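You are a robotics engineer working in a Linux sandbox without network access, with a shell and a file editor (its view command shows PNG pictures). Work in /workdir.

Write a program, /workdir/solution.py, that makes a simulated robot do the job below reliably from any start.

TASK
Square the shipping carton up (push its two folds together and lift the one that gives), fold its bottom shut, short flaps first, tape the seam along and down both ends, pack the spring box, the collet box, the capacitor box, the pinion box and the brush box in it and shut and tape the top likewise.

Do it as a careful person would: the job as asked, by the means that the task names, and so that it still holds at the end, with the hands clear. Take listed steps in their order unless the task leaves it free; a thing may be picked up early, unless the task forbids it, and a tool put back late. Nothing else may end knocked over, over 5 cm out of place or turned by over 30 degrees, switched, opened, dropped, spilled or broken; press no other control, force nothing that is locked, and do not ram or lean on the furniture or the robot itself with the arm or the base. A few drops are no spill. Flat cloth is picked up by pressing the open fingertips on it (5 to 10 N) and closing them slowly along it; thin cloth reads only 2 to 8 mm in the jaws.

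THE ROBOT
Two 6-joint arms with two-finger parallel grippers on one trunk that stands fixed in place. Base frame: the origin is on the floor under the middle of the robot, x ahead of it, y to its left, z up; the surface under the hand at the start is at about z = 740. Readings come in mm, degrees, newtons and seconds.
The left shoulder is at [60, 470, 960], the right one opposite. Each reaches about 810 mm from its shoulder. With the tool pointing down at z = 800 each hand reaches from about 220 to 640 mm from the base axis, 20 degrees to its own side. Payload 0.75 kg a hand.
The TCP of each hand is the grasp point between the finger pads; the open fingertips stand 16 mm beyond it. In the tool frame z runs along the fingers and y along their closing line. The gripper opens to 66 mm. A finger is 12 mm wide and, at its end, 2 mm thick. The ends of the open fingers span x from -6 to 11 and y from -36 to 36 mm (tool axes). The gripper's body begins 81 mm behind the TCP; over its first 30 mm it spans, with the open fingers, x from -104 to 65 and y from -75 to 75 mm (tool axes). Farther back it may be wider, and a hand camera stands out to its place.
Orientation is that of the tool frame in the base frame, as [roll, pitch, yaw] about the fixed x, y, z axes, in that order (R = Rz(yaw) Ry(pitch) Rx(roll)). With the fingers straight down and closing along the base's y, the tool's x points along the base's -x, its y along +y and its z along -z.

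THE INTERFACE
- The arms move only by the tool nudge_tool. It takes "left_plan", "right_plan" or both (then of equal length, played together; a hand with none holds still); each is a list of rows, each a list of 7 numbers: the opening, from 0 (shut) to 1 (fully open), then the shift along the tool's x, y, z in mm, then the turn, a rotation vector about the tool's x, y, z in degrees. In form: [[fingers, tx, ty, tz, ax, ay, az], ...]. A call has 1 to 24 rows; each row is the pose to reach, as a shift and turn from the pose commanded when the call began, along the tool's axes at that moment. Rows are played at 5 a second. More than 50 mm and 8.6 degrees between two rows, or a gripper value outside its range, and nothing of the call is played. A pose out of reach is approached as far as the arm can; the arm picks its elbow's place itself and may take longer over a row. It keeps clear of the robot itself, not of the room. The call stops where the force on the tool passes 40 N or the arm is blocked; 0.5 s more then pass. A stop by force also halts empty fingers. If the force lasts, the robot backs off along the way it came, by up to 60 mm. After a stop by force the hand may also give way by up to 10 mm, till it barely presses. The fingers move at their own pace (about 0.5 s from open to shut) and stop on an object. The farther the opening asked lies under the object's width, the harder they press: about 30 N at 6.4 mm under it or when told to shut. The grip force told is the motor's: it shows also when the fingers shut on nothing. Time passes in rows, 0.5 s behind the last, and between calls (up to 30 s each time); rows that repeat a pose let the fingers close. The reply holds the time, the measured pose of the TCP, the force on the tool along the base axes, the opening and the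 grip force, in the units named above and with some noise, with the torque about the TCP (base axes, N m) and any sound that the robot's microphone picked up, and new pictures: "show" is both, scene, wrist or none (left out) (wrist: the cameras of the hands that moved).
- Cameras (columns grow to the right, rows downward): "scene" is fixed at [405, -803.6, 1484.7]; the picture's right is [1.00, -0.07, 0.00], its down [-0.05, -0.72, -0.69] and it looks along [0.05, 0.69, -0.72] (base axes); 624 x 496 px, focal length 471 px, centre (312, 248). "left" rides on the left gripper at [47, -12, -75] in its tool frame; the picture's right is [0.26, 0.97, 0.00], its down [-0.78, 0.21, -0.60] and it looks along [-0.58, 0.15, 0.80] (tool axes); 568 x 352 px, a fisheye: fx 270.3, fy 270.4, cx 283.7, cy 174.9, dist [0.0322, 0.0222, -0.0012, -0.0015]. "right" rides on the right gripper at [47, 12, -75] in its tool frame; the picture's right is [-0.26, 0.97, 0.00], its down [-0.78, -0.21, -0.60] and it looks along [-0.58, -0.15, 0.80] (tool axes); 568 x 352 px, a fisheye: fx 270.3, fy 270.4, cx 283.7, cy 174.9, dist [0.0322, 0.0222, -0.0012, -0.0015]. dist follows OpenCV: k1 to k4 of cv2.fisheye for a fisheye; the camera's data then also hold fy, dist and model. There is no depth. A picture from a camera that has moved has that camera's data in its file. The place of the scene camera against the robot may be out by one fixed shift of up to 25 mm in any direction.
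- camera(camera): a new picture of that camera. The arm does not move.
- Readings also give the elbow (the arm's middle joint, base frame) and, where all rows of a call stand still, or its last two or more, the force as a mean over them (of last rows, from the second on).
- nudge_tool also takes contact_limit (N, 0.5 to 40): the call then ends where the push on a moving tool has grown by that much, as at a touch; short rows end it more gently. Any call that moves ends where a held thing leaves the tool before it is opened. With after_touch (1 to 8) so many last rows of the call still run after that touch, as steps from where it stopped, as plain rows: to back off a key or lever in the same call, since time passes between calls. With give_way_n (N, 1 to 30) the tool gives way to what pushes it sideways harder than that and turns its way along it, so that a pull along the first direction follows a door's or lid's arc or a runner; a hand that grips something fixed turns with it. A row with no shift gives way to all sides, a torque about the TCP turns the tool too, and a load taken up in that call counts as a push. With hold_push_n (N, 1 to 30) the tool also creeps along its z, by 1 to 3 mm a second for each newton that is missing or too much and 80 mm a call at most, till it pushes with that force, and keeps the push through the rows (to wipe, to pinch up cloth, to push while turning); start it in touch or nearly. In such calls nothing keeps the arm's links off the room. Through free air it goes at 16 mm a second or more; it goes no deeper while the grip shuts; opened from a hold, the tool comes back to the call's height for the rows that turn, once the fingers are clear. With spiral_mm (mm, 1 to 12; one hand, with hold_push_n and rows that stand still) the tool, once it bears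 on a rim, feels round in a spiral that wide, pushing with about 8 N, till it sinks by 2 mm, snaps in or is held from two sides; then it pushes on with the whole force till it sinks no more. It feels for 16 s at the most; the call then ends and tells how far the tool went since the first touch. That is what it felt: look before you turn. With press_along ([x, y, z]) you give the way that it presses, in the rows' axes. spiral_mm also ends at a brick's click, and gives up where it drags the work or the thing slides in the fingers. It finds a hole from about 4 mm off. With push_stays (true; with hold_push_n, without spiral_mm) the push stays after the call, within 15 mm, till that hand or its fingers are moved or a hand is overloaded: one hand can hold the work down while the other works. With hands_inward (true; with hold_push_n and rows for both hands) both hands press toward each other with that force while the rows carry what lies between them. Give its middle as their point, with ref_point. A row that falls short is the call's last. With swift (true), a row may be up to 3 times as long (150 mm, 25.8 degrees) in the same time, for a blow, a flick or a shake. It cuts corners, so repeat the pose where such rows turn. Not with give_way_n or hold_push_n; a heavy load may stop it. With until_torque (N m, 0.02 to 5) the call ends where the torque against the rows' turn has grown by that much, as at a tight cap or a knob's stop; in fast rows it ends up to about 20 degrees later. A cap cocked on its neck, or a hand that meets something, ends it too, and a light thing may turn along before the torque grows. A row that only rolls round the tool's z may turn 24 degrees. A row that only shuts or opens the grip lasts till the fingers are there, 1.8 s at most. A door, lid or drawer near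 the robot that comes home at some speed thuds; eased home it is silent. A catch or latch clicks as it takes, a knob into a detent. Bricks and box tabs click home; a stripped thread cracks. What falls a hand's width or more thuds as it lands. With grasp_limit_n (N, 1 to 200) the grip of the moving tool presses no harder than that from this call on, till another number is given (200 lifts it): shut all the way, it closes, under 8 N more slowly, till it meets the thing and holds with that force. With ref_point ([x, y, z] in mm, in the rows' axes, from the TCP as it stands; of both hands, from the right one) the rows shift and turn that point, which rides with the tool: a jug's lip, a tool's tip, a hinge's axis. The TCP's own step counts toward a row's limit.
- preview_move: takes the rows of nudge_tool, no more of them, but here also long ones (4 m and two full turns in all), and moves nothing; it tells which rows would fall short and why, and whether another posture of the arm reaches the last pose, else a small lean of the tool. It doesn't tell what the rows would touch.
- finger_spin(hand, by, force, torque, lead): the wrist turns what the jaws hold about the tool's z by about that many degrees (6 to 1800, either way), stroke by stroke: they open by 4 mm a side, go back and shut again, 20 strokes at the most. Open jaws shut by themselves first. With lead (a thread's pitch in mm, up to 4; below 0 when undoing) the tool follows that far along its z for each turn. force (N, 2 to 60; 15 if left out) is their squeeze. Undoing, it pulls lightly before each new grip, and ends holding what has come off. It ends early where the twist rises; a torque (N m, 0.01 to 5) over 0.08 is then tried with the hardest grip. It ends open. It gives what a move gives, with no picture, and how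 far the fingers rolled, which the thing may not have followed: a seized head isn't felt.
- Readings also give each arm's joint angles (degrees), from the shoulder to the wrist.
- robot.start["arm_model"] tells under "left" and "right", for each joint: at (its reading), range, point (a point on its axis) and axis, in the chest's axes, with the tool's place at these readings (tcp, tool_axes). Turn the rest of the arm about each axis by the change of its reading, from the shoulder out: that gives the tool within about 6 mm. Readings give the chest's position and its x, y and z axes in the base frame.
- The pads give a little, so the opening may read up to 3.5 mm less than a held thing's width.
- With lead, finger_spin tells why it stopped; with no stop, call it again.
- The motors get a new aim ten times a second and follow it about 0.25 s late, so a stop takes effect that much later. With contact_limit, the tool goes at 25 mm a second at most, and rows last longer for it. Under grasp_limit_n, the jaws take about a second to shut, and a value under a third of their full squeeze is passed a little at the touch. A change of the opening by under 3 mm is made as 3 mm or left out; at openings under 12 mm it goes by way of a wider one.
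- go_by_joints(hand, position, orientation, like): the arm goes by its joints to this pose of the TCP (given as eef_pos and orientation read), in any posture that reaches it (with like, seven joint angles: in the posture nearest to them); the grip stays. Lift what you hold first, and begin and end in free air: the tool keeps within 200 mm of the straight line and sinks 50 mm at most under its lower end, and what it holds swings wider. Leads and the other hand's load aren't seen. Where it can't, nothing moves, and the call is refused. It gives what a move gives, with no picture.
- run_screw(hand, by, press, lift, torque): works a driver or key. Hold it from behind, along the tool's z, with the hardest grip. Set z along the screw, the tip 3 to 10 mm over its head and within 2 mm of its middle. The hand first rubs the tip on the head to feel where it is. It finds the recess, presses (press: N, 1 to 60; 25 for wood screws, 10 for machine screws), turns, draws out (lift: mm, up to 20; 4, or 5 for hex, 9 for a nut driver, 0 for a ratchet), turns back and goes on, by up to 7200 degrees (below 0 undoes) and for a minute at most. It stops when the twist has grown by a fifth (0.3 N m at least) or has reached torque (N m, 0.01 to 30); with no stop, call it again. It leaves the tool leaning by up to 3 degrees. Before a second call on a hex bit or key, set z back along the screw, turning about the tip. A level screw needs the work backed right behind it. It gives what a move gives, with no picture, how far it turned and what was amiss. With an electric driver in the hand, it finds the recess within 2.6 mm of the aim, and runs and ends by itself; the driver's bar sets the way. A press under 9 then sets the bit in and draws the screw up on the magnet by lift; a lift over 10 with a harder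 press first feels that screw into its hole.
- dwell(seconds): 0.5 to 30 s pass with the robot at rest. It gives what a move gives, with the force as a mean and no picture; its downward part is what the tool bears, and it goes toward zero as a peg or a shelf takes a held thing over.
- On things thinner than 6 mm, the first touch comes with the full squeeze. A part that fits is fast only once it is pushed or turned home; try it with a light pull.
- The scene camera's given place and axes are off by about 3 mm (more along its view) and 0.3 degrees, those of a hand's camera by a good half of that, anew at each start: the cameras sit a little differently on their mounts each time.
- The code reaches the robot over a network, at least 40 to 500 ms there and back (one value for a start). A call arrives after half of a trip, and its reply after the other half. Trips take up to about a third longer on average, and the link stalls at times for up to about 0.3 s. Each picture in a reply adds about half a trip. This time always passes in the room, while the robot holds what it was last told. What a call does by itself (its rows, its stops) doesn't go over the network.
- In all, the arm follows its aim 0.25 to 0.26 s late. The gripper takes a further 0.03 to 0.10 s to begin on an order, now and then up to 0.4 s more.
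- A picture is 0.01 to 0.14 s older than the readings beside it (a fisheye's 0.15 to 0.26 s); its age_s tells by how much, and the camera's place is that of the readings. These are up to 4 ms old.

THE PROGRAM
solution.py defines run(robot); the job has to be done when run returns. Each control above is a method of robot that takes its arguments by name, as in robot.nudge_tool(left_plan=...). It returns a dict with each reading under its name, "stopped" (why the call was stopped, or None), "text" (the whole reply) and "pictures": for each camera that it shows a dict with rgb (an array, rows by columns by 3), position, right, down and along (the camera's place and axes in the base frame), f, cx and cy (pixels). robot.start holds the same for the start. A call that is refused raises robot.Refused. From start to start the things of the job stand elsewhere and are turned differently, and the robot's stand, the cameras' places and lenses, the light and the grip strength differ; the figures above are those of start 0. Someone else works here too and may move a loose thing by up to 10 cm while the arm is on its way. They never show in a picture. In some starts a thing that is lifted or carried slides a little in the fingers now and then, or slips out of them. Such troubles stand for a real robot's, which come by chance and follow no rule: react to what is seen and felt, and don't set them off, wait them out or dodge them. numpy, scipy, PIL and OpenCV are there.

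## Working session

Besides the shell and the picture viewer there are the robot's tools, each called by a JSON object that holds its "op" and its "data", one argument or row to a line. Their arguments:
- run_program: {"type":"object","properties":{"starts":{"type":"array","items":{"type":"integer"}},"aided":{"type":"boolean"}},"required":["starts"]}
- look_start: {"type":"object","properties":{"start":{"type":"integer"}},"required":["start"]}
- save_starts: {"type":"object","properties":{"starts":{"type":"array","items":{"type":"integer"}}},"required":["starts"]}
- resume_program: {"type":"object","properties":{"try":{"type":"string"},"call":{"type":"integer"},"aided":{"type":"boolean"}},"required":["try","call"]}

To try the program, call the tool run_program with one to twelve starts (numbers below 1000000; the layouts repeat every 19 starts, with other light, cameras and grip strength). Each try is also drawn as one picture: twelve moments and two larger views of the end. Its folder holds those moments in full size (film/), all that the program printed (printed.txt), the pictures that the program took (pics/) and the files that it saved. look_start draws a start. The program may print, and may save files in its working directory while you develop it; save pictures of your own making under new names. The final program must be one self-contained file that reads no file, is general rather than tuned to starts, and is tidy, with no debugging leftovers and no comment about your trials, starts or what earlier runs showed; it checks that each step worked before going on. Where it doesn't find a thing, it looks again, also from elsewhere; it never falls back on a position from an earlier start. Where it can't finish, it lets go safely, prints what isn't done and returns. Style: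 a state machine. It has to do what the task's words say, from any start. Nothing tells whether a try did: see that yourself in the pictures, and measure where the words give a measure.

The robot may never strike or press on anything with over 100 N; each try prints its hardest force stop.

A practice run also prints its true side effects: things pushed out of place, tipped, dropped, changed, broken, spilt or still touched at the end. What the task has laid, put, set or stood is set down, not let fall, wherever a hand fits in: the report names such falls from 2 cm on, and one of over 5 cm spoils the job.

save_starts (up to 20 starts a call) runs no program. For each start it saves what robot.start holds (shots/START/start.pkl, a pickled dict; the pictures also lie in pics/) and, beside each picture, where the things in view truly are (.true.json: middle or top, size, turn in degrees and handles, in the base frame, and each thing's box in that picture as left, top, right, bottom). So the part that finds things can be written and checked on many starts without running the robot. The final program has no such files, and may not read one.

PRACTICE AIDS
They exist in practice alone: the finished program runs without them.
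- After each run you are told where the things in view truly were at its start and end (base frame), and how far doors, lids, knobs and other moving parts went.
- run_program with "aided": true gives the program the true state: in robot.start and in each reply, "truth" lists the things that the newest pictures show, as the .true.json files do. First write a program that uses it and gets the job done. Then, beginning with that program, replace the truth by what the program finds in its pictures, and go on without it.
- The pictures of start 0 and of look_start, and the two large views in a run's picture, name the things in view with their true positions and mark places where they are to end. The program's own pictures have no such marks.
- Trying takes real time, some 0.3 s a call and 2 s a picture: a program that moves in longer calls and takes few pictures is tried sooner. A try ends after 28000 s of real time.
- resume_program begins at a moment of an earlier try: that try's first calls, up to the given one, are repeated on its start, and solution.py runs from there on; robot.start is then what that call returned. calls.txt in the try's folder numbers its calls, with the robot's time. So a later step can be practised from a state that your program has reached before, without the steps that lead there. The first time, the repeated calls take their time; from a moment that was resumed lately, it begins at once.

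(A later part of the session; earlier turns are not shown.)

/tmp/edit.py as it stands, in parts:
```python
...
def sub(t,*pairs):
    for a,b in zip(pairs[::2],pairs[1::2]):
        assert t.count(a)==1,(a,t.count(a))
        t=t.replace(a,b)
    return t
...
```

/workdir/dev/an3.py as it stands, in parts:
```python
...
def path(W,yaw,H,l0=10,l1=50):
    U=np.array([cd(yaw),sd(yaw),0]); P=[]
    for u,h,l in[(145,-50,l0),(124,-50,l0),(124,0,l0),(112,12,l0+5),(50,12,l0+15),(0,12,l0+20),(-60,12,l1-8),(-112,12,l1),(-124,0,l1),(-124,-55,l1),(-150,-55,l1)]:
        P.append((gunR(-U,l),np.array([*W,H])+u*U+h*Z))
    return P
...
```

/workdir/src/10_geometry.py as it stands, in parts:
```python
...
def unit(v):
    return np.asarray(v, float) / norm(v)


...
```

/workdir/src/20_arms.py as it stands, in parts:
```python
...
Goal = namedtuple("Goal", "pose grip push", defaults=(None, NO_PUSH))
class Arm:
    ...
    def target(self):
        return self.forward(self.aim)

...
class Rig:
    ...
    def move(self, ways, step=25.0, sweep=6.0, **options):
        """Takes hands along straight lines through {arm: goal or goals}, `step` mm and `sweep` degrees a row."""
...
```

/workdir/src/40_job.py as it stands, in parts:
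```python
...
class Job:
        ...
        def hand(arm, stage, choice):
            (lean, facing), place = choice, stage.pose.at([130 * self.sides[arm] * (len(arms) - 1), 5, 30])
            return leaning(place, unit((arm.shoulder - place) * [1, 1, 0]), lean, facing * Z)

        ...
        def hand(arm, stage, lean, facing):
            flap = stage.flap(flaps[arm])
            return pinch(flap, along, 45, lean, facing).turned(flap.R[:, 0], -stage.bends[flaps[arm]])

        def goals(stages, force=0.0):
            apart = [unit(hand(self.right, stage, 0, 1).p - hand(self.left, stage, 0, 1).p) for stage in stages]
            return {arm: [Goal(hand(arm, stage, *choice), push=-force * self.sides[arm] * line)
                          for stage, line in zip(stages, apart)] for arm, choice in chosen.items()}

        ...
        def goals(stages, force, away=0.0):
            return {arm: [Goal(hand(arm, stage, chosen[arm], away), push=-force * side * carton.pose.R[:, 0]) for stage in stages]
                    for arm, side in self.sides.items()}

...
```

```bash
cd /workdir; sed -n 1,200p runs/121_start2014/log.txt | cut -c1-170 | tail -60; grep -n -A42 "    def slide(self" src/40_job.py
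```

```text
== #0 t=0 r=0 survey
   locate 0.97 d[6 6 1] y-0 w1 b0/0/0/0  C[ 464 -317  745] y-56 t3 w1 b0/0/0/0 
   locate 0.97 d[6 6 1] y-0 w1 b0/0/0/0  C[ 464 -317  745] y-56 t3 w1 b0/0/0/0 
   calibrate gauge [-6.2  0.4  0.2] [-0.2 -0.2 -0.2  2.1  1.1  4.7] [ 2.7  5.2 -1.1] [ 0.1  0.4 -0.2 -0.1  1.6 -2.6] [-1.3 -4.3 -3.5] 
== #36 t=110 r=53 seek
   find gun 0.97 at [ 601. -599.  769.] ? 
   find spr 0.95 d[ 2 -1  0] y1 
   find col 0.96 d[5 0 0] y2 
   find cap 0.97 d[4 0 0] y1 
   find pin 0.96 d[3 0 0] y-0 
   find bru 0.95 d[2 0 0] y-0 
   free_places 967 [ 255. -450.] [585. 270.] 
== #44 t=128 r=63 clear
   locate cap 0.92 d[ 3 -2  0] y-0 
#51 ('picked', 'capacitor', (0, 0, 0, 0)) l[-2  1  1]o44 C[ 457 -316  747] y-56 t0 w2 b0/0/0/0
#57 ('down', 'capacitor') l[-1  0  2]o44  box[-488   12 -271] y-33 t1
   locate cap 0.92 d[5 0 0] y-1 
== #63 t=182 r=88 clear
   locate spr 0.92 d[ 4 -2  0] y0 
#71 ('picked', 'spring', (0, 35, -12, 0)) l[ 3 -1  3]o39 C[ 457 -316  746] y-56 t0 w2 b0/0/0/0
#76 ('down', 'spring') l[0 0 2]o39 C[ 457 -316  747] y-56 t0 w2 b0/0/0/0 box[-449    9 -358] y-32 t0
   locate spr 0.91 d[ 6 -1  0] y-0 
== #82 t=232 r=112 clear
   locate bru 0.90 d[ 0 -2  0] y-0 
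#91 ('picked', 'brush', (0, -24, 0, 0)) l[ 2 -2  0]o35 
#98 ('down', 'brush') l[-1  2  0]o35  box[-540    8 -166] y-33 t0
   locate bru 0.90 d[7 2 0] y-0 
== #104 t=285 r=136 slide
   locate 0.97 d[-1 -1  0] y-1 w0 b0/0/0/0  C[ 457 -316  747] y-56 t0 w2 b0/0/0/0 
#111 [(10, -1)] r[-4 -2 -3]o66 
#112 dragged r[-6  2 -3]o66 C[ 458 -298  747] y-58 t0 w2 b0/0/0/0
   carton 0.98 d[-1  0  0] y-0 w0 b0/0/0/0  C[ 458 -298  747] y-58 t0 w2 b0/0/0/0 
== #118 t=316 r=153 slide
   locate 0.98 d[ 0 -1  0] y-1 w0 b0/0/0/0  C[ 458 -298  747] y-58 t0 w2 b0/0/0/0 
#124 [(10, -1)] r[-3 -2 -3]o66 
#125 dragged r[-5  2 -3]o66 C[ 459 -292  747] y-58 t0 w2 b0/0/0/0
   carton 0.99 d[-1  0  0] y-0 w0 b0/0/0/-0  C[ 459 -292  747] y-58 t0 w2 b0/0/0/0 
== #131 t=349 r=168 slide
   locate 0.97 d[ 0 -1  0] y-1 w0 b0/0/0/-0  C[ 459 -292  747] y-58 t0 w2 b0/0/0/0 
#137 [(10, -1)] r[-3 -4 -3]o66 
#138 dragged r[-5  2 -2]o66 C[ 459 -277  747] y-59 t0 w2 b0/0/0/0
   carton 0.99 d[-2  1  0] y-1 w0 b0/0/0/-0  C[ 460 -277  747] y-59 t0 w2 b0/0/0/0 
== #145 t=383 r=185 slide
   locate 0.98 d[ 0 -1  0] y-1 w0 b0/0/0/-0  C[ 459 -277  747] y-59 t0 w2 b0/0/0/0 
#152 [(10, -1)] r[-3 -2 -3]o66 
#153 dragged r[-5  3 -3]o66 C[ 459 -275  747] y-59 t0 w2 b0/0/0/0
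   carton 0.99 d[ 0 -1  0] y-1 w0 b0/0/0/-0  C[ 459 -275  747] y-59 t0 w2 b0/0/0/0 
== #161 t=423 r=202 slide
   locate 0.98 d[ 0 -1  0] y-1 w0 b0/0/0/-0  C[ 459 -275  747] y-59 t0 w2 b0/0/0/0 
#169 [(10, -1)] r[-3 -2 -3]o66 
#170 dragged r[-6  2 -3]o66 C[ 458 -243  747] y-60 t0 w2 b0/0/0/0
   carton 0.99 d[ 1 -1  0] y-1 w0 b0/0/0/-0  C[ 458 -243  747] y-60 t0 w2 b0/0/0/0 
Giving up at 'slide': the bottom is not shut and taped; the spring box is not packed; the collet box is not packed; the capacitor box is not packed; the pinion box is not
end r=225 cpu=10
488:    def slide(self):
489-        """Drags the flat carton under the fingertips to where it is opened; from afar, first with the right hand alone."""
490-        rig, carton, target, arms = self.rig, self.carton, self.at_opening(), self.rig.arms
491-        if norm(carton.pose.at([-130, 0, 30]) - self.left.shoulder) > 715:
492-            target, arms = carton.moved(Pose(target.pose.p + 12 * Y, carton.pose.R)), [self.right]
493-
494-        def hand(arm, stage, choice):
495-            (lean, facing), place = choice, stage.pose.at([130 * self.sides[arm] * (len(arms) - 1), 5, 30])
496-            return leaning(place, unit((arm.shoulder - place) * [1, 1, 0]), lean, facing * Z)
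497-
498-        def way(arm, choice):
499-            return [hand(arm, carton, choice) + 70 * Z, hand(arm, carton, choice), hand(arm, target, choice)]
500-
501-        choices = list(itertools.product((10, 20, 28, 35), (-1, 1)))
502-        self.park(*[arm for arm in rig.arms if arm not in arms])
503-        grip = 0.0 if len(arms) > 1 else 1.0
504-        chosen = {arm: rig.begin(arm, {c: way(arm, c) for c in choices}, grip, self.clutter(), enough=15) for arm in arms}
505-        self.confirm(*arms)
506-        self.expect(target)
507-        rig.move({arm: hand(arm, carton, chosen[arm]) + 20 * Z for arm in arms})
508-        rig.move({arm: Goal(hand(arm, carton, chosen[arm]), push=-5 * Z) for arm in arms}, step=8)
509-        self.note(list(chosen.values()))
510-        goals = {arm: hand(arm, target, chosen[arm]) for arm in arms}
511-        rig.move({arm: Goal(goal, push=2 * unit(goal.p - arm.target.p + 0.1) - 5 * Z) for arm, goal in goals.items()}, step=10)
512-        self.note("dragged")
513-        rig.move({arm: [arm.pose + 10 * Z, arm.pose + 70 * Z] for arm in arms}, step=15)
514-        self.done()
515-
516-    def open_up(self):
517-        """Pushes the flat carton's folds together and lifts the right one, between the fingertips, till the short walls stand."""
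518-        rig, left, right, carton = self.rig, self.left, self.right, self.carton
519-        along, _, front = carton.pose.R.T
520-        again, raised = self.tries["open_up"] - 1, max(carton.shear, 2)
521-        openings = {left: 3.0, right: 14.0 - 3 * (again % 2)}
522-
523-        def nail(arm, place):
524-            """The hand whose inner fingertip is at a place."""
525-            outward = self.sides[arm] * along
526-            return leaning(place + (openings[arm] / 2 + 2) * (outward * cos(30) - Z * sin(30)), outward, 30, front)
527-
528-        def squeeze(poses, force, weight):
529-            return {arm: Goal(pose, push=-force * self.sides[arm] * along - weight * (arm is left or raised < 4) * Z)
530-                    for arm, pose in poses.items()}
```

View /workdir/runs/121_start2014/film.png

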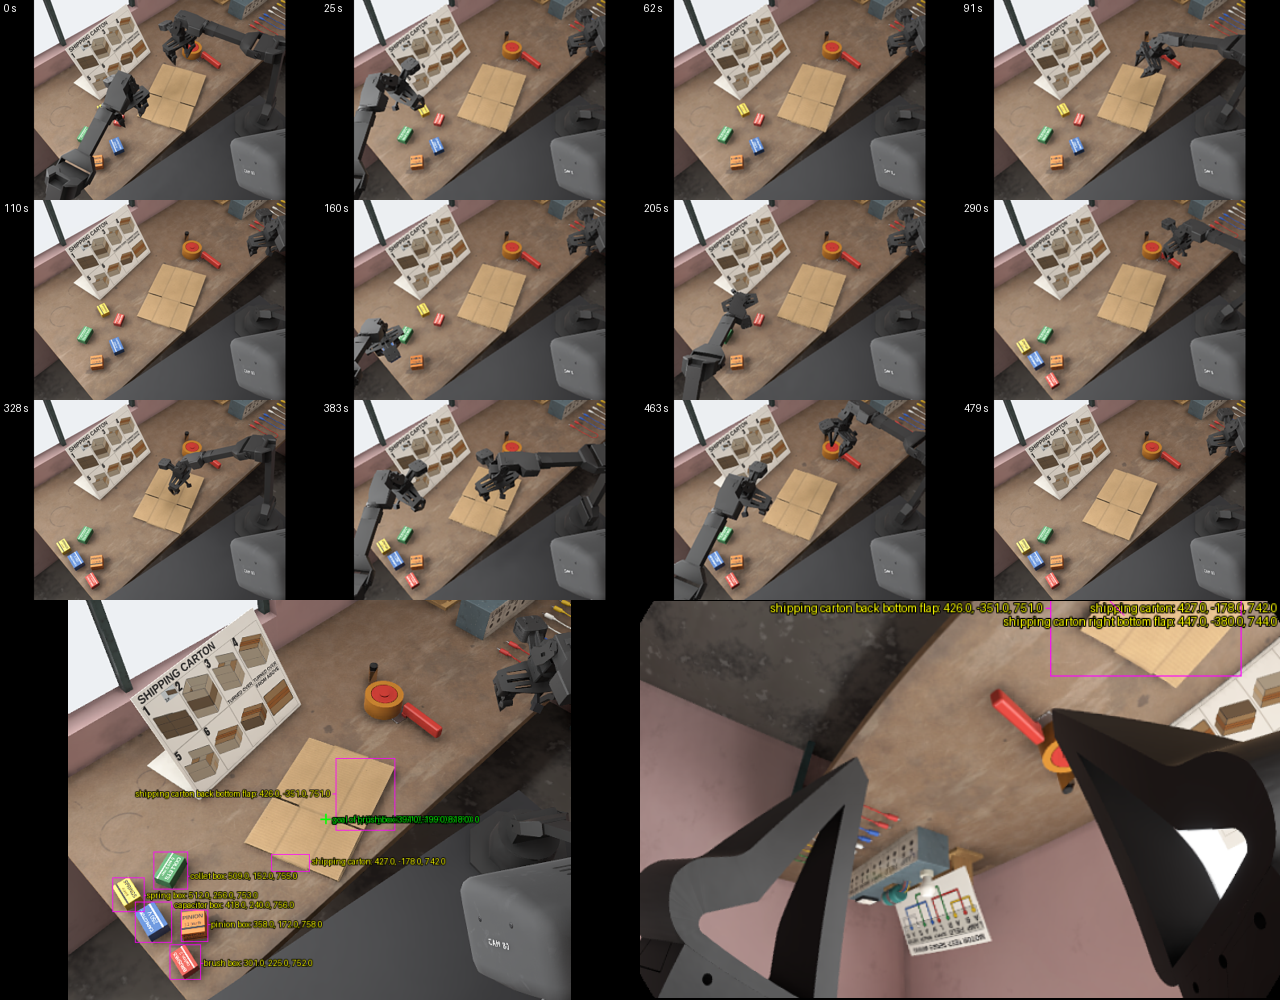

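```bash
cd /workdir; grep -n "^#\?11[0-3]\b" runs/121_start2014/plays.txt | cut -c1-260; head -3 runs/121_start2014/plays.txt | cut -c1-260; grep -n -B3 -A22 "def note" dev/harness.py | head -70; for f in runs/11[123]*/log.txt runs/12[01]*/log.txt; do grep -B1 "^#[0-9]* dragged r" $f | tr '\n' ' ' | sed "s|^|$f |" | cut -c1-230; echo; done | grep dragged | cut -c6-
```

```text
(2, 'survey', 'left', False, False, [-25.0, -45.0, 120.0, 0.0, 85.0, 0.0], [-1.0, -1.0, 1.0, 0.0, -1.0, -1.0], [0.0, 0.0, 0.0, 0.0, 0.0, 0.0], [0.0, 0.0, 0.0], [-29.1, -44.8, 120.1, 3.0, 84.9, -3.9], [-25.3, -45.353, 119.933, 0.0, 84.726, -0.33])
(4, 'survey', 'right', False, False, [-25.0, -45.0, 120.0, 0.0, 85.0, 0.0], [-1.0, -1.0, 1.0, 0.0, -1.0, -1.0], [0.0, 0.0, 0.0, 0.0, 0.0, 0.0], [0.0, 0.0, 0.0], [-27.1, -45.4, 120.2, 1.7, 84.5, -2.1], [-25.3, -45.353, 119.933, 0.0, 84.726, -0.33])
(8, 'survey', 'left', True, False, [42.288, 19.847, 64.202, 16.307, 75.395, -39.312], [1.0, 1.0, -1.0, 1.0, -1.0, -1.0], [0.0, 0.0, 0.0, 0.0, 0.0, 0.0], [0.0, 0.0, 0.0], [42.1, 19.6, 64.3, 16.5, 75.3, -39.5], [42.588, 19.195, 63.219, 16.684, 75.121, -39.642])
103-    return out
104-Eyes.views = views
105-class Stop(BaseException): pass
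106:def note(job, what):
107-    rig = job.rig
108-    if callable(what):
109-        Dev.state = name = what.__name__; job.tries[name] -= 1; save(job, name); job.tries[name] += 1
110-        if name != 'inspect': print(f"== #{rig.robot.n} t={rig.robot.last['clock']:.0f} r={time.time() - Dev.t0:.0f} {name}")
111-        if name == CFG.get('stop') and rig.robot.n > Dev.n0:
112-            Dev.stops = getattr(Dev, 'stops', 0) + 1
113-            if Dev.stops > int(CFG.get('after', 0)): raise Stop
114-        return
115-    out = f'#{rig.robot.n} {what} '
116-    out += ' '.join(f"{a.name[0]}{(a.pose.p - a.target.p).round().astype(int)}o{a.opening:.0f}" for a in rig.arms if np.abs(a.aim - job.PARKED).max() > 1 and a.name[0] in CFG.get('arms', 'lr'))
117-    T = truth_of(rig.robot.last)
118-    try: c = gauged(T, job.carton); out += ' ' + show(c) * (show(c) != getattr(Dev, 'shown', '')); Dev.shown = show(c)
119-    except Exception as e: c = None
120-    if job.gun_hold is not None and c and 'red tape gun' in T:
121-        g = c.lid.inverse() @ true_gun(T, job.right.pose @ job.gun_hold.inverse())
122-        out += f" roller{g.at(Gun.ROLLER).round().astype(int)} lean{azimuth([-g.R[2, 0], g.R[0, 0]]):.0f}"
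123-        h = (c.lid @ g).inverse() @ job.right.pose; out += f" hold{h.p.round().astype(int)} s{azimuth([h.R[0, 2], -h.R[2, 2]]):.0f}"
124-    if isinstance(what, tuple) and what[1:2] and str(what[1]) + ' box' in T and c and what[0] == 'down':
125-        t = T[what[1] + ' box']; out += f" box{c.pose.local(t['centre'] + Dev.gauge).round().astype(int)} y{wrap(t['yaw'] - c.yaw, 90):.0f} t{t.get('tilt')}"
126-    for name in CFG.get('snap', '').split(',') if CFG.get('snap') and Dev.state in CFG.get('snapin', Dev.state) else []:
127-        cv2.imwrite(f'snap_{rig.robot.n:04d}_{name}.png', np.asarray(rig.call('camera', camera=name)['pictures'][name]['rgb'])[:, :, ::-1])
128-    print(out, *[h[:40] for h in rig.robot.heard]); rig.robot.heard.clear()
111_start57/log.txt #109 [(10, -1)] r[-4  0 -2]o66  #110 dragged r[-3 -1 -2]o66 C[ 468 -212  747] y-53 t0 w2 b0/0/0/0 
111_start58/log.txt #73 [(10, -1)] r[-3  0  3]o66 C[ 521 -223  747] y-73 t0 w2 b0/0/0/0 #74 dragged r[ 4 -3  3]o66 C[ 480 -185  747] y-80 t0 w2 b0/0/0/0 
111_start61/log.txt #103 [(10, -1)] r[-3 -2  0]o66  #104 dragged r[ 1 -1  1]o66 C[ 454 -187  747] y-100 t0 w2 b-0/0/0/0 
111_start69/log.txt #132 [(10, -1)] r[-4 -1  0]o66 C[ 458 -346  747] y-82 t0 w2 b-0/0/0/0 #133 dragged r[-1 -2  0]o66 C[ 461 -178  747] y-75 t0 w2 b-0/0/0/0 
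111_start70/log.txt #112 [(10, -1)] r[-2  0  2]o66 C[ 482 -225  747] y-81 t0 w2 b-0/0/0/0 #113 dragged r[ 2 -3  2]o66 C[ 464 -150  747] y-80 t0 w2 b-0/0/0/0 
111_start73/log.txt #91 [(10, -1)] r[-4 -1  2]o66 C[ 517 -264  747] y-73 t0 w2 b0/0/0/0 #92 dragged r[-4  3  3]o66 C[ 454 -168  747] y-63 t0 w2 b0/0/0/0 
112_start83/log.txt #136 [(10, -1)] r[-3 -1  0]o66 C[ 441 -268  747] y-113 t0 w2 b-0/0/0/0 #137 dragged r[ 0 -1  0]o66 C[ 446 -169  747] y-105 t0 w2 b-0/0/0/0 
112_start84/log.txt #72 [(10, -1)] r[-5 -2 -2]o66 C[ 515 -217  747] y-84 t0 w2 b0/0/0/0 #73 dragged r[-5  0 -2]o66 C[ 478 -190  747] y-90 t0 w2 b0/0/0/0 
112_start95/log.txt #109 [(10, -1)] r[-3 -1  4]o66  #110 dragged r[ 5 -4  5]o66 C[ 458 -186  747] y-57 t0 w2 b0/0/0/0 
112_start96/log.txt #73 [(10, -1)] r[-3 -2 -2]o66 C[ 512 -225  747] y-73 t0 w2 b-0/0/0/0 #74 dragged r[-4  0 -2]o66 C[ 479 -190  747] y-84 t0 w2 b-0/0/0/0 
112_start99/log.txt #230 [(10, -1)] r[-4 -2 -1]o66 C[ 470 -272  747] y-95 t0 w2 b-0/0/0/0 #231 dragged r[-1 -1  0]o66 C[ 469 -210  747] y-98 t0 w2 b-0/0/0/0 
113_start107/log.txt #112 [(10, -1)] r[-3 -1  1]o66 C[ 464 -341  747] y-82 t0 w2 b-0/0/0/0 #113 dragged r[ 1 -1  1]o66 C[ 457 -188  747] y-78 t0 w2 b-0/0/0/0 
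113_start108/log.txt #113 [(10, -1)] r[-1 -1  6]o66 C[ 482 -232  747] y-81 t0 w2 b0/0/0/0 #114 dragged r[ 7 -3  6]o66 C[ 463 -152  747] y-74 t0 w2 b0/0/0/0 
113_start111/log.txt #91 [(10, -1)] r[-2 -1  3]o66 C[ 524 -259  747] y-73 t0 w2 b0/0/0/0 #92 dragged r[ 1 -1  4]o66 C[ 472 -185  747] y-79 t0 w2 b0/0/0/0 
113_start115/log.txt #72 [(10, -1)] r[-3 -2  0]o66 C[ 516 -222  747] y-73 t0 w2 b-0/0/0/0 #73 dragged r[-4  2  0]o66 C[ 484 -189  747] y-80 t0 w2 b-0/0/0/0 
120_start1014/log.txt #125 [(10, -1)] r[-3 -2  1]o66  #126 dragged r[ 1 -2  1]o66 C[ 447 -168  747] y-104 t0 w2 b-0/0/0/0 
120_start2002/log.txt #121 [(10, -1)] r[-4 -2 -1]o66  #122 dragged r[-2 -1  0]o66 C[ 448 -182  747] y-110 t0 w2 b-0/0/0/0 
120_start2003/log.txt #73 [(10, -1)] r[-3 -2  2]o66 C[ 514 -219  747] y-84 t0 w2 b-0/0/0/0 #74 dragged r[ 1 -1  2]o66 C[ 465 -185  747] y-87 t0 w2 b-0/0/0/0 
120_start2007/log.txt #106 [(10, -1)] r[-4 -1 -2]o66 C[ 463 -339  747] y-82 t0 w2 b0/0/0/0 #107 dragged r[-2  0 -1]o66 C[ 460 -195  747] y-96 t0 w2 b0/0/0/0 
120_start2008/log.txt #111 [(10, -1)] r[-3  0  0]o66  #112 dragged r[ 1 -4  0]o66 C[ 457 -172  747] y-83 t0 w2 b0/0/0/0 
121_start2008/log.txt #116 [(10, -1)] r[-4 -1  0]o66  #117 dragged r[-1 -1  1]o66 C[ 459 -169  747] y-82 t0 w2 b0/0/0/0 
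121_start2011/log.txt #89 [(10, -1)] r[-2  0  4]o66 C[ 517 -258  747] y-73 t0 w2 b0/0/0/0 #90 dragged r[ 2 -3  4]o66 C[ 462 -175  747] y-66 t0 w2 b0/0/0/0 
121_start2014/log.txt #111 [(10, -1)] r[-4 -2 -3]o66  #112 dragged r[-6  2 -3]o66 C[ 458 -298  747] y-58 t0 w2 b0/0/0/0 -- #124 [(10, -1)] r[-3 -2 -3]o66  #125 dragged r[-5  2 -3]o66 C[ 459 -292  747] y-58 t0 w2 b0/0/0/0 -- #
121_start2015/log.txt #73 [(10, -1)] r[-2 -1  2]o66 C[ 521 -219  747] y-73 t0 w2 b0/0/0/0 #74 dragged r[ 1 -2  2]o66 C[ 480 -185  747] y-80 t0 w2 b0/0/0/0 
121_start2018/log.txt #117 [(10, -1)] r[-3 -1  1]o66  #118 dragged r[ 1 -2  2]o66 C[ 459 -184  747] y-94 t0 w2 b-0/0/0/0 
```

```bash
cd /workdir; grep -n -A62 "^class Rig" src/20_arms.py | tail -5 >/dev/null; grep -n "    def \|^class \|^def " src/20_arms.py; sed -n '/    def move(self/,/    def settle/p' src/20_arms.py
```

```text
8:class Arm:
34:    def __init__(self, name, reply):
46:    def read(self, reply):
52:    def as_told(self, joints):
57:    def correction(self):
62:    def pose(self):
65:    def calibrate(self, offsets, base):
70:    def rest(self):
76:    def target(self):
79:    def chain(self, joints):
93:    def forward(self, joints):
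96:    def slack(self, pose):
102:    def posture(self, pose):
114:    def margin(self, joints):
117:    def within_reach(self, pose):
126:    def solve(self, pose):
133:    def room(self, poses, blocks):
138:    def ease(self, poses, blocks=()):
152:    def torques(self, joints, place, force):
157:    def command(self, joints, push):
169:    def balls(self, joints, laden=True):
177:class Rig:
182:    def __init__(self, robot):
188:    def call(self, control, **arguments):
196:    def halt(self, reason):
201:    def wait(self, seconds):
204:    def play(self, tracks, **options):
234:    def move(self, ways, step=25.0, sweep=6.0, **options):
259:    def insist(self, stages, most):
272:    def jaws(self, grips, rows=4, **options):
275:    def settle(self, arms, tolerance=2.0, rounds=3):
291:    def sync(self, arm, joints):
305:    def clearance(self, arm, joints, blocks):
315:    def route(self, arm, joints):
317:        def raised(q, height):
324:        def worst(stops):
341:    def travel(self, arm, goal, grip=None, pace=7.0):
355:    def begin(self, arm, ways, grip=None, avoid=(), enough=25):
    def move(self, ways, step=25.0, sweep=6.0, **options):
        """Takes hands along straight lines through {arm: goal or goals}, `step` mm and `sweep` degrees a row."""
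        ways = {arm: [g if isinstance(g, Goal) else Goal(g) for g in (way if isinstance(way, list) else [way])]
                for arm, way in ways.items()}
        legs = max(len(way) for way in ways.values())
        last = {arm: Goal(arm.target, arm.grip, arm.push) for arm in ways}
        tracks = {arm: [] for arm in ways}
        for leg in range(legs):
            goals = {arm: way[min(leg, len(way) - 1)] for arm, way in ways.items()}
            goals = {arm: Goal(arm.within_reach(g.pose), last[arm].grip if g.grip is None else g.grip, g.push)
                     for arm, g in goals.items()}
            count = max(int(max(norm(g.pose.p - last[arm].pose.p) / step, g.pose.angle_to(last[arm].pose) / sweep,
                                norm(g.push - last[arm].push) / 4)) + 1 for arm, g in goals.items())
            shares = list(np.arange(1, count + 1) / count)
            if leg == legs - 1:
                shares[-1:] = [1 - 0.4 / count, 1 - 0.1 / count, 1]
            for arm, goal in goals.items():
                for share in shares:
                    joints = arm.solve(last[arm].pose.toward(goal.pose, share))
                    if np.abs(joints - (tracks[arm][-1][0] if tracks[arm] else arm.aim)).max() > 100:
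                        raise Unreachable(f"the {arm.name} wrist would have to flip")
                    tracks[arm].append((joints, goal.grip, last[arm].push + share * (goal.push - last[arm].push)))
            last = goals
        self.play(tracks, **options)

    def insist(self, stages, most):
        """Takes hands through stages {arm: goal}; a hand that falls behind pushes up to `most` harder than its goal says."""
        extra = dict.fromkeys(stages[0], 0.0)
        for goals in stages:
            for _ in range(3):
                harder = {arm: goal._replace(push=goal.push + extra[arm] * unit(goal.push)) for arm, goal in goals.items()}
                self.move(harder, step=8)
                lags = {arm: (arm.target.p - arm.pose.p) @ unit(goal.push) for arm, goal in goals.items()}
                self.note(np.array(list(extra.values())))
                extra = {arm: np.clip(extra[arm] + 0.2 * lag, -2, most) for arm, lag in lags.items()}
                if max(lags.values()) < 6:
                    break

    def jaws(self, grips, rows=4, **options):
        self.play({arm: [(arm.aim, grip, arm.push)] * rows for arm, grip in grips.items()}, **options)

    def settle(self, arms, tolerance=2.0, rounds=3):
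```

```bash
cd /workdir; sed -n 8,33p src/20_arms.py; sed -n 152,168p src/20_arms.py; for f in runs/11[123]*/log.txt runs/12[01]*/log.txt; do grep -c "^== .* slide" $f; done | sort | uniq -c; grep -h "^#[0-9]* dragged l" runs/11[123]*/log.txt runs/12[01]*/log.txt | sed 's/.*l\[ *\(-\?[0-9]*\) *\(-\?[0-9]*\) *\(-\?[0-9]*\)\].*r\[ *\(-\?[0-9]*\) *\(-\?[0-9]*\) *\(-\?[0-9]*\)\].*/\3 \6/' | sort -n | uniq -c | tr '\n' ';'; sed -n '/    def run(self/,/    def expect/p' src/40_job.py
```

```text
class Arm:
    """Kinematics and state of one arm, with a model of its soft, sticky joints.

    Poses and joint angles are the true ones: the robot's readings plus the offsets that calibration has found.
    """

    UPPER, FORE, HAND, TIP, CRANK = 305.94, 300.0, 216.0, 16.0, 11.31
    LOW = np.array([-173, -102, 6, -173, -103, -173.0])
    HIGH = np.array([173, 68, 175, 173, 124, 173.0])
    STRETCH = 601.0
    BENCH = Block(upright([-200, 0, 400], 0), np.array([390.0, 700, 435]))
    TABLE_TOP = Block(upright([600, 0, TABLE - 50], 0), np.array([400.0, 900, 50]))

    # For each joint: N m a degree, the most that it is bent, and its lag by friction, by friction under load and by weight.
    STIFFNESS = np.radians([85, 265, 227, 48, 70, 25])
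    STRAIN = np.array([5.3, 9, 9, 9, 9, 9])
    FRICTION = np.array([0.30, 0.30, 0.45, 0.2, 0.17, 0.33])
    DRAG = np.array([0, 0.055, 0, 0, 0, 0])
    SAG = np.array([0, 0.19, 0.14, 1.4, 0.65, 0])

    # The hand's shape as spheres in its own frame: x, y, z and radius.
    FINGER_BALLS = np.array([[0, 30, -12, 12], [0, -30, -12, 12], [0, 35, -55, 26], [0, -35, -55, 26]], float)
    BODY_BALLS = np.array([[0, -56, -110, 21], [0, 56, -110, 21], [0, -28, -110, 24], [0, 28, -110, 24], [51, 0, -100, 17],
                           [-82, 0, -135, 27], [-45, 0, -135, 18], [0, 0, -145, 38], [0, 0, -216, 48]], float)
    HAND_BALLS = np.vstack([FINGER_BALLS, BODY_BALLS])

    def torques(self, joints, place, force):
        """Joint torques (N m) that a force at a place makes."""
        _, points, ways = self.chain(joints)
        return np.einsum("ij,ij->i", np.cross(place - points, force), ways) / 1000

    def command(self, joints, push):
        """The pose to command so that the arm comes to these joint angles and pushes with this force."""
        hand, points, _ = self.chain(joints)
        weights = [((points[2] + points[3]) / 2, 8.8, 3), (hand.back(156).p, 7.8, 6), ((points[1] + points[2]) / 2, 7.8, 2)]
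        gravity = sum(self.torques(joints, place, -weight * Z) * (np.arange(6) < count) for place, weight, count in weights)
        effort = self.torques(joints, hand.at(self.contact), push)
        if self.load is not None:
            effort = effort + self.torques(joints, hand.at(self.load[1]), self.load[0] * Z)
        friction = (self.FRICTION + self.DRAG * np.abs(gravity)) * self.drift
        strain = np.clip(effort / self.STIFFNESS, -self.STRAIN, self.STRAIN)
        return self.as_told(joints - self.SAG * gravity + strain + friction + self.trim)

      6 0
     39 1
     14 2
      1 5
      1 -3 -2;      2 -3 0;      1 -3 1;      2 -2 -1;      1 -2 0;      1 -2 1;      2 -2 2;      1 -1 -1;      2 -1 -2;      1 -1 3;      2 0 -2;      3 0 0;      1 0 1;      3 0 2;      1 0 4;      1 1 -1;      1 1 0;      1 1 2;      1 1 3;      1 1 4;      1 1 5;      2 2 -1;      4 2 0;      2 2 3;      2 3 -1;      1 3 3;      1 4 -1;      1 4 5;    def run(self):
        while state := self.decide():
            name = state.__name__
            self.tries[name] += 1
            if self.tries[name] > self.TRIES.get(name, 5):
                return self.give_up(name)
            if state != self.inspect:
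                self.repeats = max(self.tries[name] - 2, 0)
            self.note(state)
            try:
                state()
            except (Setback, ValueError, self.rig.robot.Refused) as setback:
                print(f"{name}: {setback}")
                self.tries["reach"] += isinstance(setback, Unreachable)
                self.retreat()
        self.retreat()
        print("The carton is packed, shut and taped.")

    def decide(self):
        if self.carton is None:
            return self.survey
        if self.held:
            return self.put_back
        if self.gun_hold is not None:
            return self.tape if not self.guesses and self.next_step() == self.tape else self.put_gun
        if self.guesses:
            return self.inspect
        if self.gun is None or self.missing():
            return self.seek
        step = self.next_step()
        return self.take_gun if step == self.tape or self.gun_misplaced() else step

    def next_step(self):
        """What the carton needs next."""
        carton = self.carton
        short, long = min(carton.bends[0:4:2]), min(carton.bends[1:4:2])
        if self.taped == 2:
            return None
        if carton.lying and carton.shear < 14:
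            if self.tries["stuck"] < 4 and any(map(self.in_the_way, self.boxes.items())):
                return self.clear
            return self.slide if carton.shear < 6 and astray(carton, self.at_opening(), 22, 7) else self.open_up
        if self.taped == 1 and not carton.has_bottom:
            return self.swing if astray(carton, self.at_turning(), 25, 10) else self.turn_over
        if self.fresh_tape and not carton.lying:
            return self.check_tape
        leeway = np.array((25, 10) if long > 40 else (35, 14)) / (1 + self.tries["reach"])
        if carton.lying or astray(carton, self.at_work(), *leeway):
            return self.place
        if carton.shear < 81:
            return self.square_up
        if long > 40:
            return self.tape
        if self.taped and self.boxes:
            return self.splay if max(carton.bends[1:4:2]) > -35 else self.pack
        if short > 80 or max(carton.bends[1:4:2]) > 25:
            return self.fold_long
        return self.crease_short if short < 18 else self.fold_short

    def retreat(self):
        """Stops pushing, lets go of the carton and takes the free hands away; notes a load that is gone."""
        rig = self.rig
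        laden = [arm for arm in rig.arms if len(arm.cargo)]
        low = [arm for arm in rig.arms if arm.pose.p[2] < TABLE + 230 and arm not in laden]
        if low:
            with suppress(Setback, rig.robot.Refused):
                rig.move({arm: arm.pose for arm in low})
                rig.jaws({arm: (arm.opening + 14) / 66 for arm in low})
                rig.move({arm: [arm.pose.back(30), arm.pose.back(30) + 110 * Z] for arm in low}, step=15)
        for arm in laden:
            with suppress(Setback, rig.robot.Refused):
                rig.move({arm: arm.pose + np.clip(TABLE + 330 - arm.pose.p[2], 0, 110) * Z}, step=15)
            if arm.opening < 12:
                if self.gun_hold is not None:
                    self.gun = None
                    self.hold_gun(None)
                self.held, arm.cargo = None, np.zeros((0, 4))
        for arm in [arm for arm in rig.arms[::-1] if not len(arm.cargo)]:
            with suppress(Setback, rig.robot.Refused):
                self.park(arm)

    def give_up(self, name):
        for step in [self.put_back] * bool(self.held) + [self.put_gun] * (self.gun_hold is not None) + [self.retreat]:
            with suppress(Setback, self.rig.robot.Refused):
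                step()
        undone = ["the bottom is not shut and taped"] * (self.taped < 1)
        undone += [f"the {box} box is not packed" for box in BOXES if box not in self.packed]
        undone += ["the top is not shut and taped"] * (self.taped < 2) or ["the tape gun is not back in its place"]
        print(f"Giving up at '{name}':", "; ".join(undone) + ".")

    def clutter(self, but=None):
        """The loose things on the table and in the carton."""
        blocks = [box.blocks()[0] for name, box in self.boxes.items() if name != but]
        blocks += [Block(self.carton.pose @ block.pose, block.half) for block in self.load]
        return blocks + (self.gun.bulk() if self.gun and self.gun_hold is None and but != "gun" else [])

    def missing(self):
        return [name for name in BOXES if name not in self.boxes and name not in self.packed]

    def within(self, place):
        """Whether a place lies in the open carton."""
        room = Block(self.carton.pose, np.array([Carton.LENGTH, Carton.WIDTH, Carton.HEIGHT]) / 2)
        return self.carton.has_bottom and not self.carton.lying and gap(room, place) < 0

    def covers(self):
        """What may hide the carton: the loose things, and the tape gun in the hand."""
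        return self.clutter() + ([] if self.gun_hold is None else Gun(self.right.pose @ self.gun_hold.inverse()).bulk())

    def park(self, *arms):
        for arm in arms:
            self.rig.travel(arm, self.PARKED, grip=1.0)

    def at_work(self, yaw=WORK_YAW):
        """The carton standing at the work place."""
        height = Carton.ON_BOTTOM if self.carton.has_bottom else Carton.ON_FLAPS
        return self.carton.moved(upright([*self.WORK, TABLE + height], yaw))

    def at_opening(self):
        """The flat carton at the nearest place where both hands reach its folds, clear of the tape gun."""
        flat = self.carton
        place = np.clip(flat.pose.p, [435, -185, 0], [455, -110, 1000])
        pose = Pose(place, flat.pose.R).turned(Z, np.clip(flat.yaw, -97, -85) - flat.yaw)
        while pose.p[1] < -70 and min(gap(block, pose.at([275, 0, 0])) for block in self.gun.bulk()) < 55:
            pose = pose + 5 * Y
        return flat.moved(pose)

    def at_turning(self):
        return self.carton.moved(self.at_work(-70).pose + 20 * Y)

    # ---- looking

    # Places for the hands' cameras: to see the carton; to search the table (with aim and roll); to calibrate (with roll).
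    LOOKOUTS = {"left": [(380, 260, 1100), (400, 150, 1120), (450, 260, 1100), (300, 100, 1150)],
                "right": [(190, -270, 1130), (200, -150, 1150), (150, -400, 1150), (400, -450, 1120)]}
    TOUR = {"left": [((250, 50, 1200), (500, 0), -90), ((350, 350, 1150), (450, 50), -90),
                     ((400, 125, 1200), (350, 0), 180), ((450, 125, 1150), (500, 300), -90)],
            "right": [((300, -375, 1150), (600, -400), 90), ((330, -250, 1150), (445, -160), 0),
                      ((400, -600, 1200), (650, -450), 90), ((400, -600, 1200), (400, -550), 0)]}
    CALIBRATION = [(400, 150, 1120, 0), (300, 100, 1000, 50), (300, 100, 1000, -50), (430, 60, 1050, 110), (430, 60, 1050, -110)]

    def peer(self, arm, place, target, roll=0.0):
        self.rig.begin(arm, {0: [arm.within_reach(peering(np.array(place, float), target, roll))]}, 1.0)

    def survey(self):
        """Finds the flat carton, and the errors of cameras and arms from how the hands see it."""
        rig, eyes, again = self.rig, self.eyes, self.tries["survey"] - 1
        for arm in rig.arms:
            rig.travel(arm, self.PARKED + [-20 * (again % 3), 0, -15 * (again % 2), 0, 0, 0], grip=1.0)
        scene, = eyes.views("scene")
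        eyes.balance([scene], ())
        flat = Carton(upright([460, -220, TABLE + 6.6], -80) @ Pose(np.zeros(3), turn(X, 90)), 2.0, (0.0,) * 8)
        carton, share = eyes.locate([scene], "carton", flat, radius=240, turns=range(-48, 49, 8))
        if share < eyes.FAINT:
            raise Setback("the flat carton is not in sight")
        eyes.balance([scene], carton.blocks())
        shots = {arm: [] for arm in rig.arms}
        for arm, side in self.sides.items():
            for x, y, z, roll in self.CALIBRATION:
                self.peer(arm, (x, -125 - side * (y + 125), z + 15 * again), carton.pose.p + 50 * Y * (side < 0), roll)
                shots[arm].append((arm.joints, eyes.views(arm.name)[0]))
            self.park(arm)
        if astray(eyes.locate(eyes.views("scene"), "carton", carton)[0], carton, 6, 2):
            raise Setback("the carton has moved")
        self.carton = eyes.calibrate(scene, carton, shots)

    def seek(self):
        """Looks for the tape gun and the boxes whose places are not known, each time from elsewhere."""
        self.park(*self.rig.arms)
        views = self.eyes.views("scene")
        look = self.tries["seek"] - 1 + self.tries["stuck"] + sum(self.tries["lost", name] // 2 for name in self.missing())
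        for arm in self.rig.arms:
            place, target, roll = self.TOUR[arm.name][look % 4]
            self.peer(arm, place, (*target, TABLE), roll)
        views += self.eyes.views("left", "right")
        if self.gun is None:
            gun, share = self.eyes.find(views, "gun", [Gun(upright([0, 0, TABLE + Gun.ON_SIDE], 0))], self.rig.obstacles())
            if share < self.eyes.FAINT:
                raise Setback("the tape gun is not in sight")
            self.gun = gun
        for name in self.missing():
            box, share = self.eyes.find(views, name, Box.shapes(name), self.rig.obstacles())
            if share >= (self.eyes.FAINT if self.tries["seek"] > 1 else self.eyes.PLAIN) and not self.within(box.pose.p):
                self.boxes[name] = box
            elif self.within(self.carton.pose.p):
                self.look_inside(name)
        if self.missing():
            raise Setback("a box is not in sight")
        if len(self.places) < 100:
            self.places = self.eyes.free_places(views, self.rig.obstacles())
        del self.tries["seek"]

    def look_inside(self, name):
        """Looks for a box in the carton. One that has fallen in is to be packed anew, if a grip fits it."""
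        self.park(self.left)
        views, middle = [], self.carton.pose
        for place, target in (([15, -75, 260], [0, 30, -20]), ([-15, 15, 250], [0, -20, -20])):
            self.peer(self.right, middle.at(place), middle.at(target))
            views += self.eyes.views("right")
        box, share = self.eyes.find(views, name, Box.shapes(name, TABLE + 6) + Box.shapes(name, TABLE + 36), self.rig.obstacles())
        found = share >= self.eyes.FAINT and self.within(box.pose.p)
        self.tries["inside", name] += found
        if found and self.tries["inside", name] < 4 and self.best_grip(self.right, name, box)[0] > 0:
            self.boxes[name] = box
        elif found or self.tries["seek"] > 4 and any(map(self.within, spots(views, name, TABLE + 35))):
            self.packed.add(name)

    def inspect(self):
        """Looks at the carton from lookouts that leave the scene camera's sight free; from others if a step is repeated."""
        corners = np.array([self.carton.corner(*signs) for signs in itertools.product((1, -1), repeat=2)])
        sight = np.linspace(corners, self.eyes.scene_place, 20).reshape(-1, 3)
        for arm in self.rig.arms:
            def hiding(place):
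                balls = arm.balls(arm.posture(arm.within_reach(peering(np.array(place, float), self.carton.pose.p))))
                return (np.linalg.norm(sight[:, None] - balls[:, :3], axis=2) < balls[:, 3] + 15).any(1).sum()

            places = sorted(self.LOOKOUTS[arm.name], key=hiding)
            self.peer(arm, places[(self.tries["inspect"] - 1 + self.repeats) % len(places)], self.carton.pose.p)
        carton, share = self.eyes.carton(self.eyes.views("scene", "left", "right"), self.guesses, self.clutter())
        if share < self.eyes.FAINT:
            raise Setback("the carton is not in sight")
        self.carton, self.guesses = carton, []
        del self.tries["inspect"]

    def confirm(self, *arms):
        """Looks whether the carton is still in its place, just before the hands touch it."""
        views = self.eyes.views("scene", *[arm.name for arm in arms])
        carton, share = self.eyes.locate(views, "carton", self.carton, self.covers())
        if share >= self.eyes.FAINT and not astray(carton, self.carton, 14, 6):
            return
        self.tries["doubt"] += share < self.eyes.PLAIN
        if share >= self.eyes.PLAIN or self.tries["doubt"] < 4:
            self.expect(carton)
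            self.done()
            raise Setback("the carton is not as it was")

    def expect(self, *outcomes):
```

```bash
cd /workdir; python - <<'E'
import sys; sys.path.insert(0,'/workdir/dev'); from ed import F
F('40').sub("""        rig.move({arm: Goal(hand(arm, carton, chosen[arm]), push=-5 * Z) for arm in arms}, step=8)
""","""        force = min(4 + 3 * self.tries["slide"], 15)
        rig.move({arm: Goal(hand(arm, carton, chosen[arm]), push=-force * Z) for arm in arms}, step=8)
""","""        rig.move({arm: Goal(goal, push=2 * unit(goal.p - arm.target.p + 0.1) - 5 * Z) for arm, goal in goals.items()}, step=10)
""","""        ahead = {arm: unit(goal.p - arm.target.p + 0.1) for arm, goal in goals.items()}
        rig.move({arm: Goal(goal, push=force * (0.4 * ahead[arm] - Z)) for arm, goal in goals.items()}, step=10)
""")
E
grep -n "TRIES =" -A3 src/40_job.py; for s in 2008 2012; do grep -B3 -A16 "STOP.*right hand" runs/121_start$s/log.txt | cut -c1-170; done; grep -B6 -A3 "not where" runs/121_start2010/log.txt | cut -c1-150 | head -50
```

```text
31:    TRIES = {"clear": 14, "pack": 12, "seek": 8, "place": 7}
32-
33-    def __init__(self, robot):
34-        self.rig = Rig(robot)
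#827 overrun l[3 2 7]o0 r[-3  0 -1]o23  roller[-125   -7  -56] lean50 hold[-44 -18  -9] s33 snap, rip
#829 cut l[3 2 7]o0 r[ 1  1 -2]o23  roller[-225   -2   60] lean25 hold[-44 -17  -9] s32 snap
== #830 t=2018 r=1034 put_gun
!! STOP 837 stopped in row 13 (right hand): the held thing left the tool; the commanded pose is now the measured one
put_gun: stopped in row 13 (right hand): the held thing left the tool; the commanded pose is now the measured one
   carton 0.98 d[ 3 -3  0] y0 w1 b0/-0/0/-0  C[ 427 -172  790] y-45 t0 w92 b90/90/90/90 
== #849 t=2072 r=1057 seek
   find gun 0.97 d[ 1 -3  0] y-0 
== #858 t=2100 r=1067 take_gun
   locate han 0.93 at [ 512. -573.  769.] ? 
#864 gripped l[ 1 -2  2]o66 r[2 0 2]o22 C[ 427 -172  790] y-45 t0 w92 b90/90/90/90
== #866 t=2121 r=1075 put_gun
#871 down r[ 5 -1  7]o22 C[ 427 -172  790] y-46 t0 w92 b90/90/90/90 roller[475 -69 -73] lean84 hold[-49 -15  -8] s68
   locate han 0.95 at [ 557. -542.  769.] ? 
== #875 t=2144 r=1085 check_tape
   tape_is_whole True 
The carton is packed, shut and taped.
end r=1098 cpu=77
#858 overrun l[-2  2  3]o0 r[-3 -1 -1]o23  roller[-126   -2  -59] lean49 hold[-46 -18  -9] s35
#860 cut l[-2  2  3]o0 r[ 2  2 -6]o23  roller[-220    1   58] lean24 hold[-47 -20 -10] s35 snap
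== #861 t=2219 r=1090 put_gun
!! STOP 867 stopped in row 4 (right hand): the held thing left the tool; the commanded pose is now the measured one
put_gun: stopped in row 4 (right hand): the held thing left the tool; the commanded pose is now the measured one
   carton 0.98 d[3 0 0] y-0 w1 b0/-0/0/0  C[ 446 -154  790] y-44 t0 w92 b90/90/90/90 
== #879 t=2272 r=1110 seek
   find gun 0.90 d[ 0 -1  0] y-1 
== #888 t=2302 r=1123 take_gun
   locate han 0.94 at [ 525. -583.  769.] ? 
#894 gripped l[ 0 -2  3]o66 r[3 1 0]o22 C[ 446 -154  790] y-44 t0 w92 b90/90/90/90
== #896 t=2328 r=1130 put_gun
#901 down r[6 1 8]o22 C[ 446 -154  790] y-43 t0 w92 b90/90/90/90 roller[444 -64 -71] lean82 hold[-48 -15  -9] s68
   locate han 0.94 at [ 569. -515.  769.] ? 
== #905 t=2352 r=1140 check_tape
   tape_is_whole True 
The carton is packed, shut and taped.
end r=1152 cpu=86
#544 ('picked', 'pinion', (0, 0, 0, 0)) l[-1  1  0]o49 C[ 450 -153  790] y-46 t0 w92 b2/-51/0/-56
#548 ('down', 'pinion') l[0 1 0]o49  box[-208   89  -32] y-4 t1
   locate pin 0.90 d[2 2 0] y-1 
== #554 t=1475 r=739 pack
   locate pin 0.47 d[-6 -1  0] y0 
   find pinion none 
pack: the pinion box is not where it was
== #568 t=1515 r=754 seek
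   find pin 0.90 d[ 3 -3  0] y-0 
== #576 t=1531 r=762 pack
   locate pin 0.53 d[-6 -1  0] y0 
   find pinion none 
pack: the pinion box is not where it was
== #591 t=1581 r=778 seek
   find pin 0.90 d[ 3 -4  0] y0 
== #599 t=1595 r=784 pack
   locate pin 0.49 d[  3 -12   0] y0 
   find pinion none 
pack: the pinion box is not where it was
== #612 t=1636 r=796 seek
   find pin 0.90 d[ 2 -4  0] y0 
== #620 t=1650 r=803 pack
```

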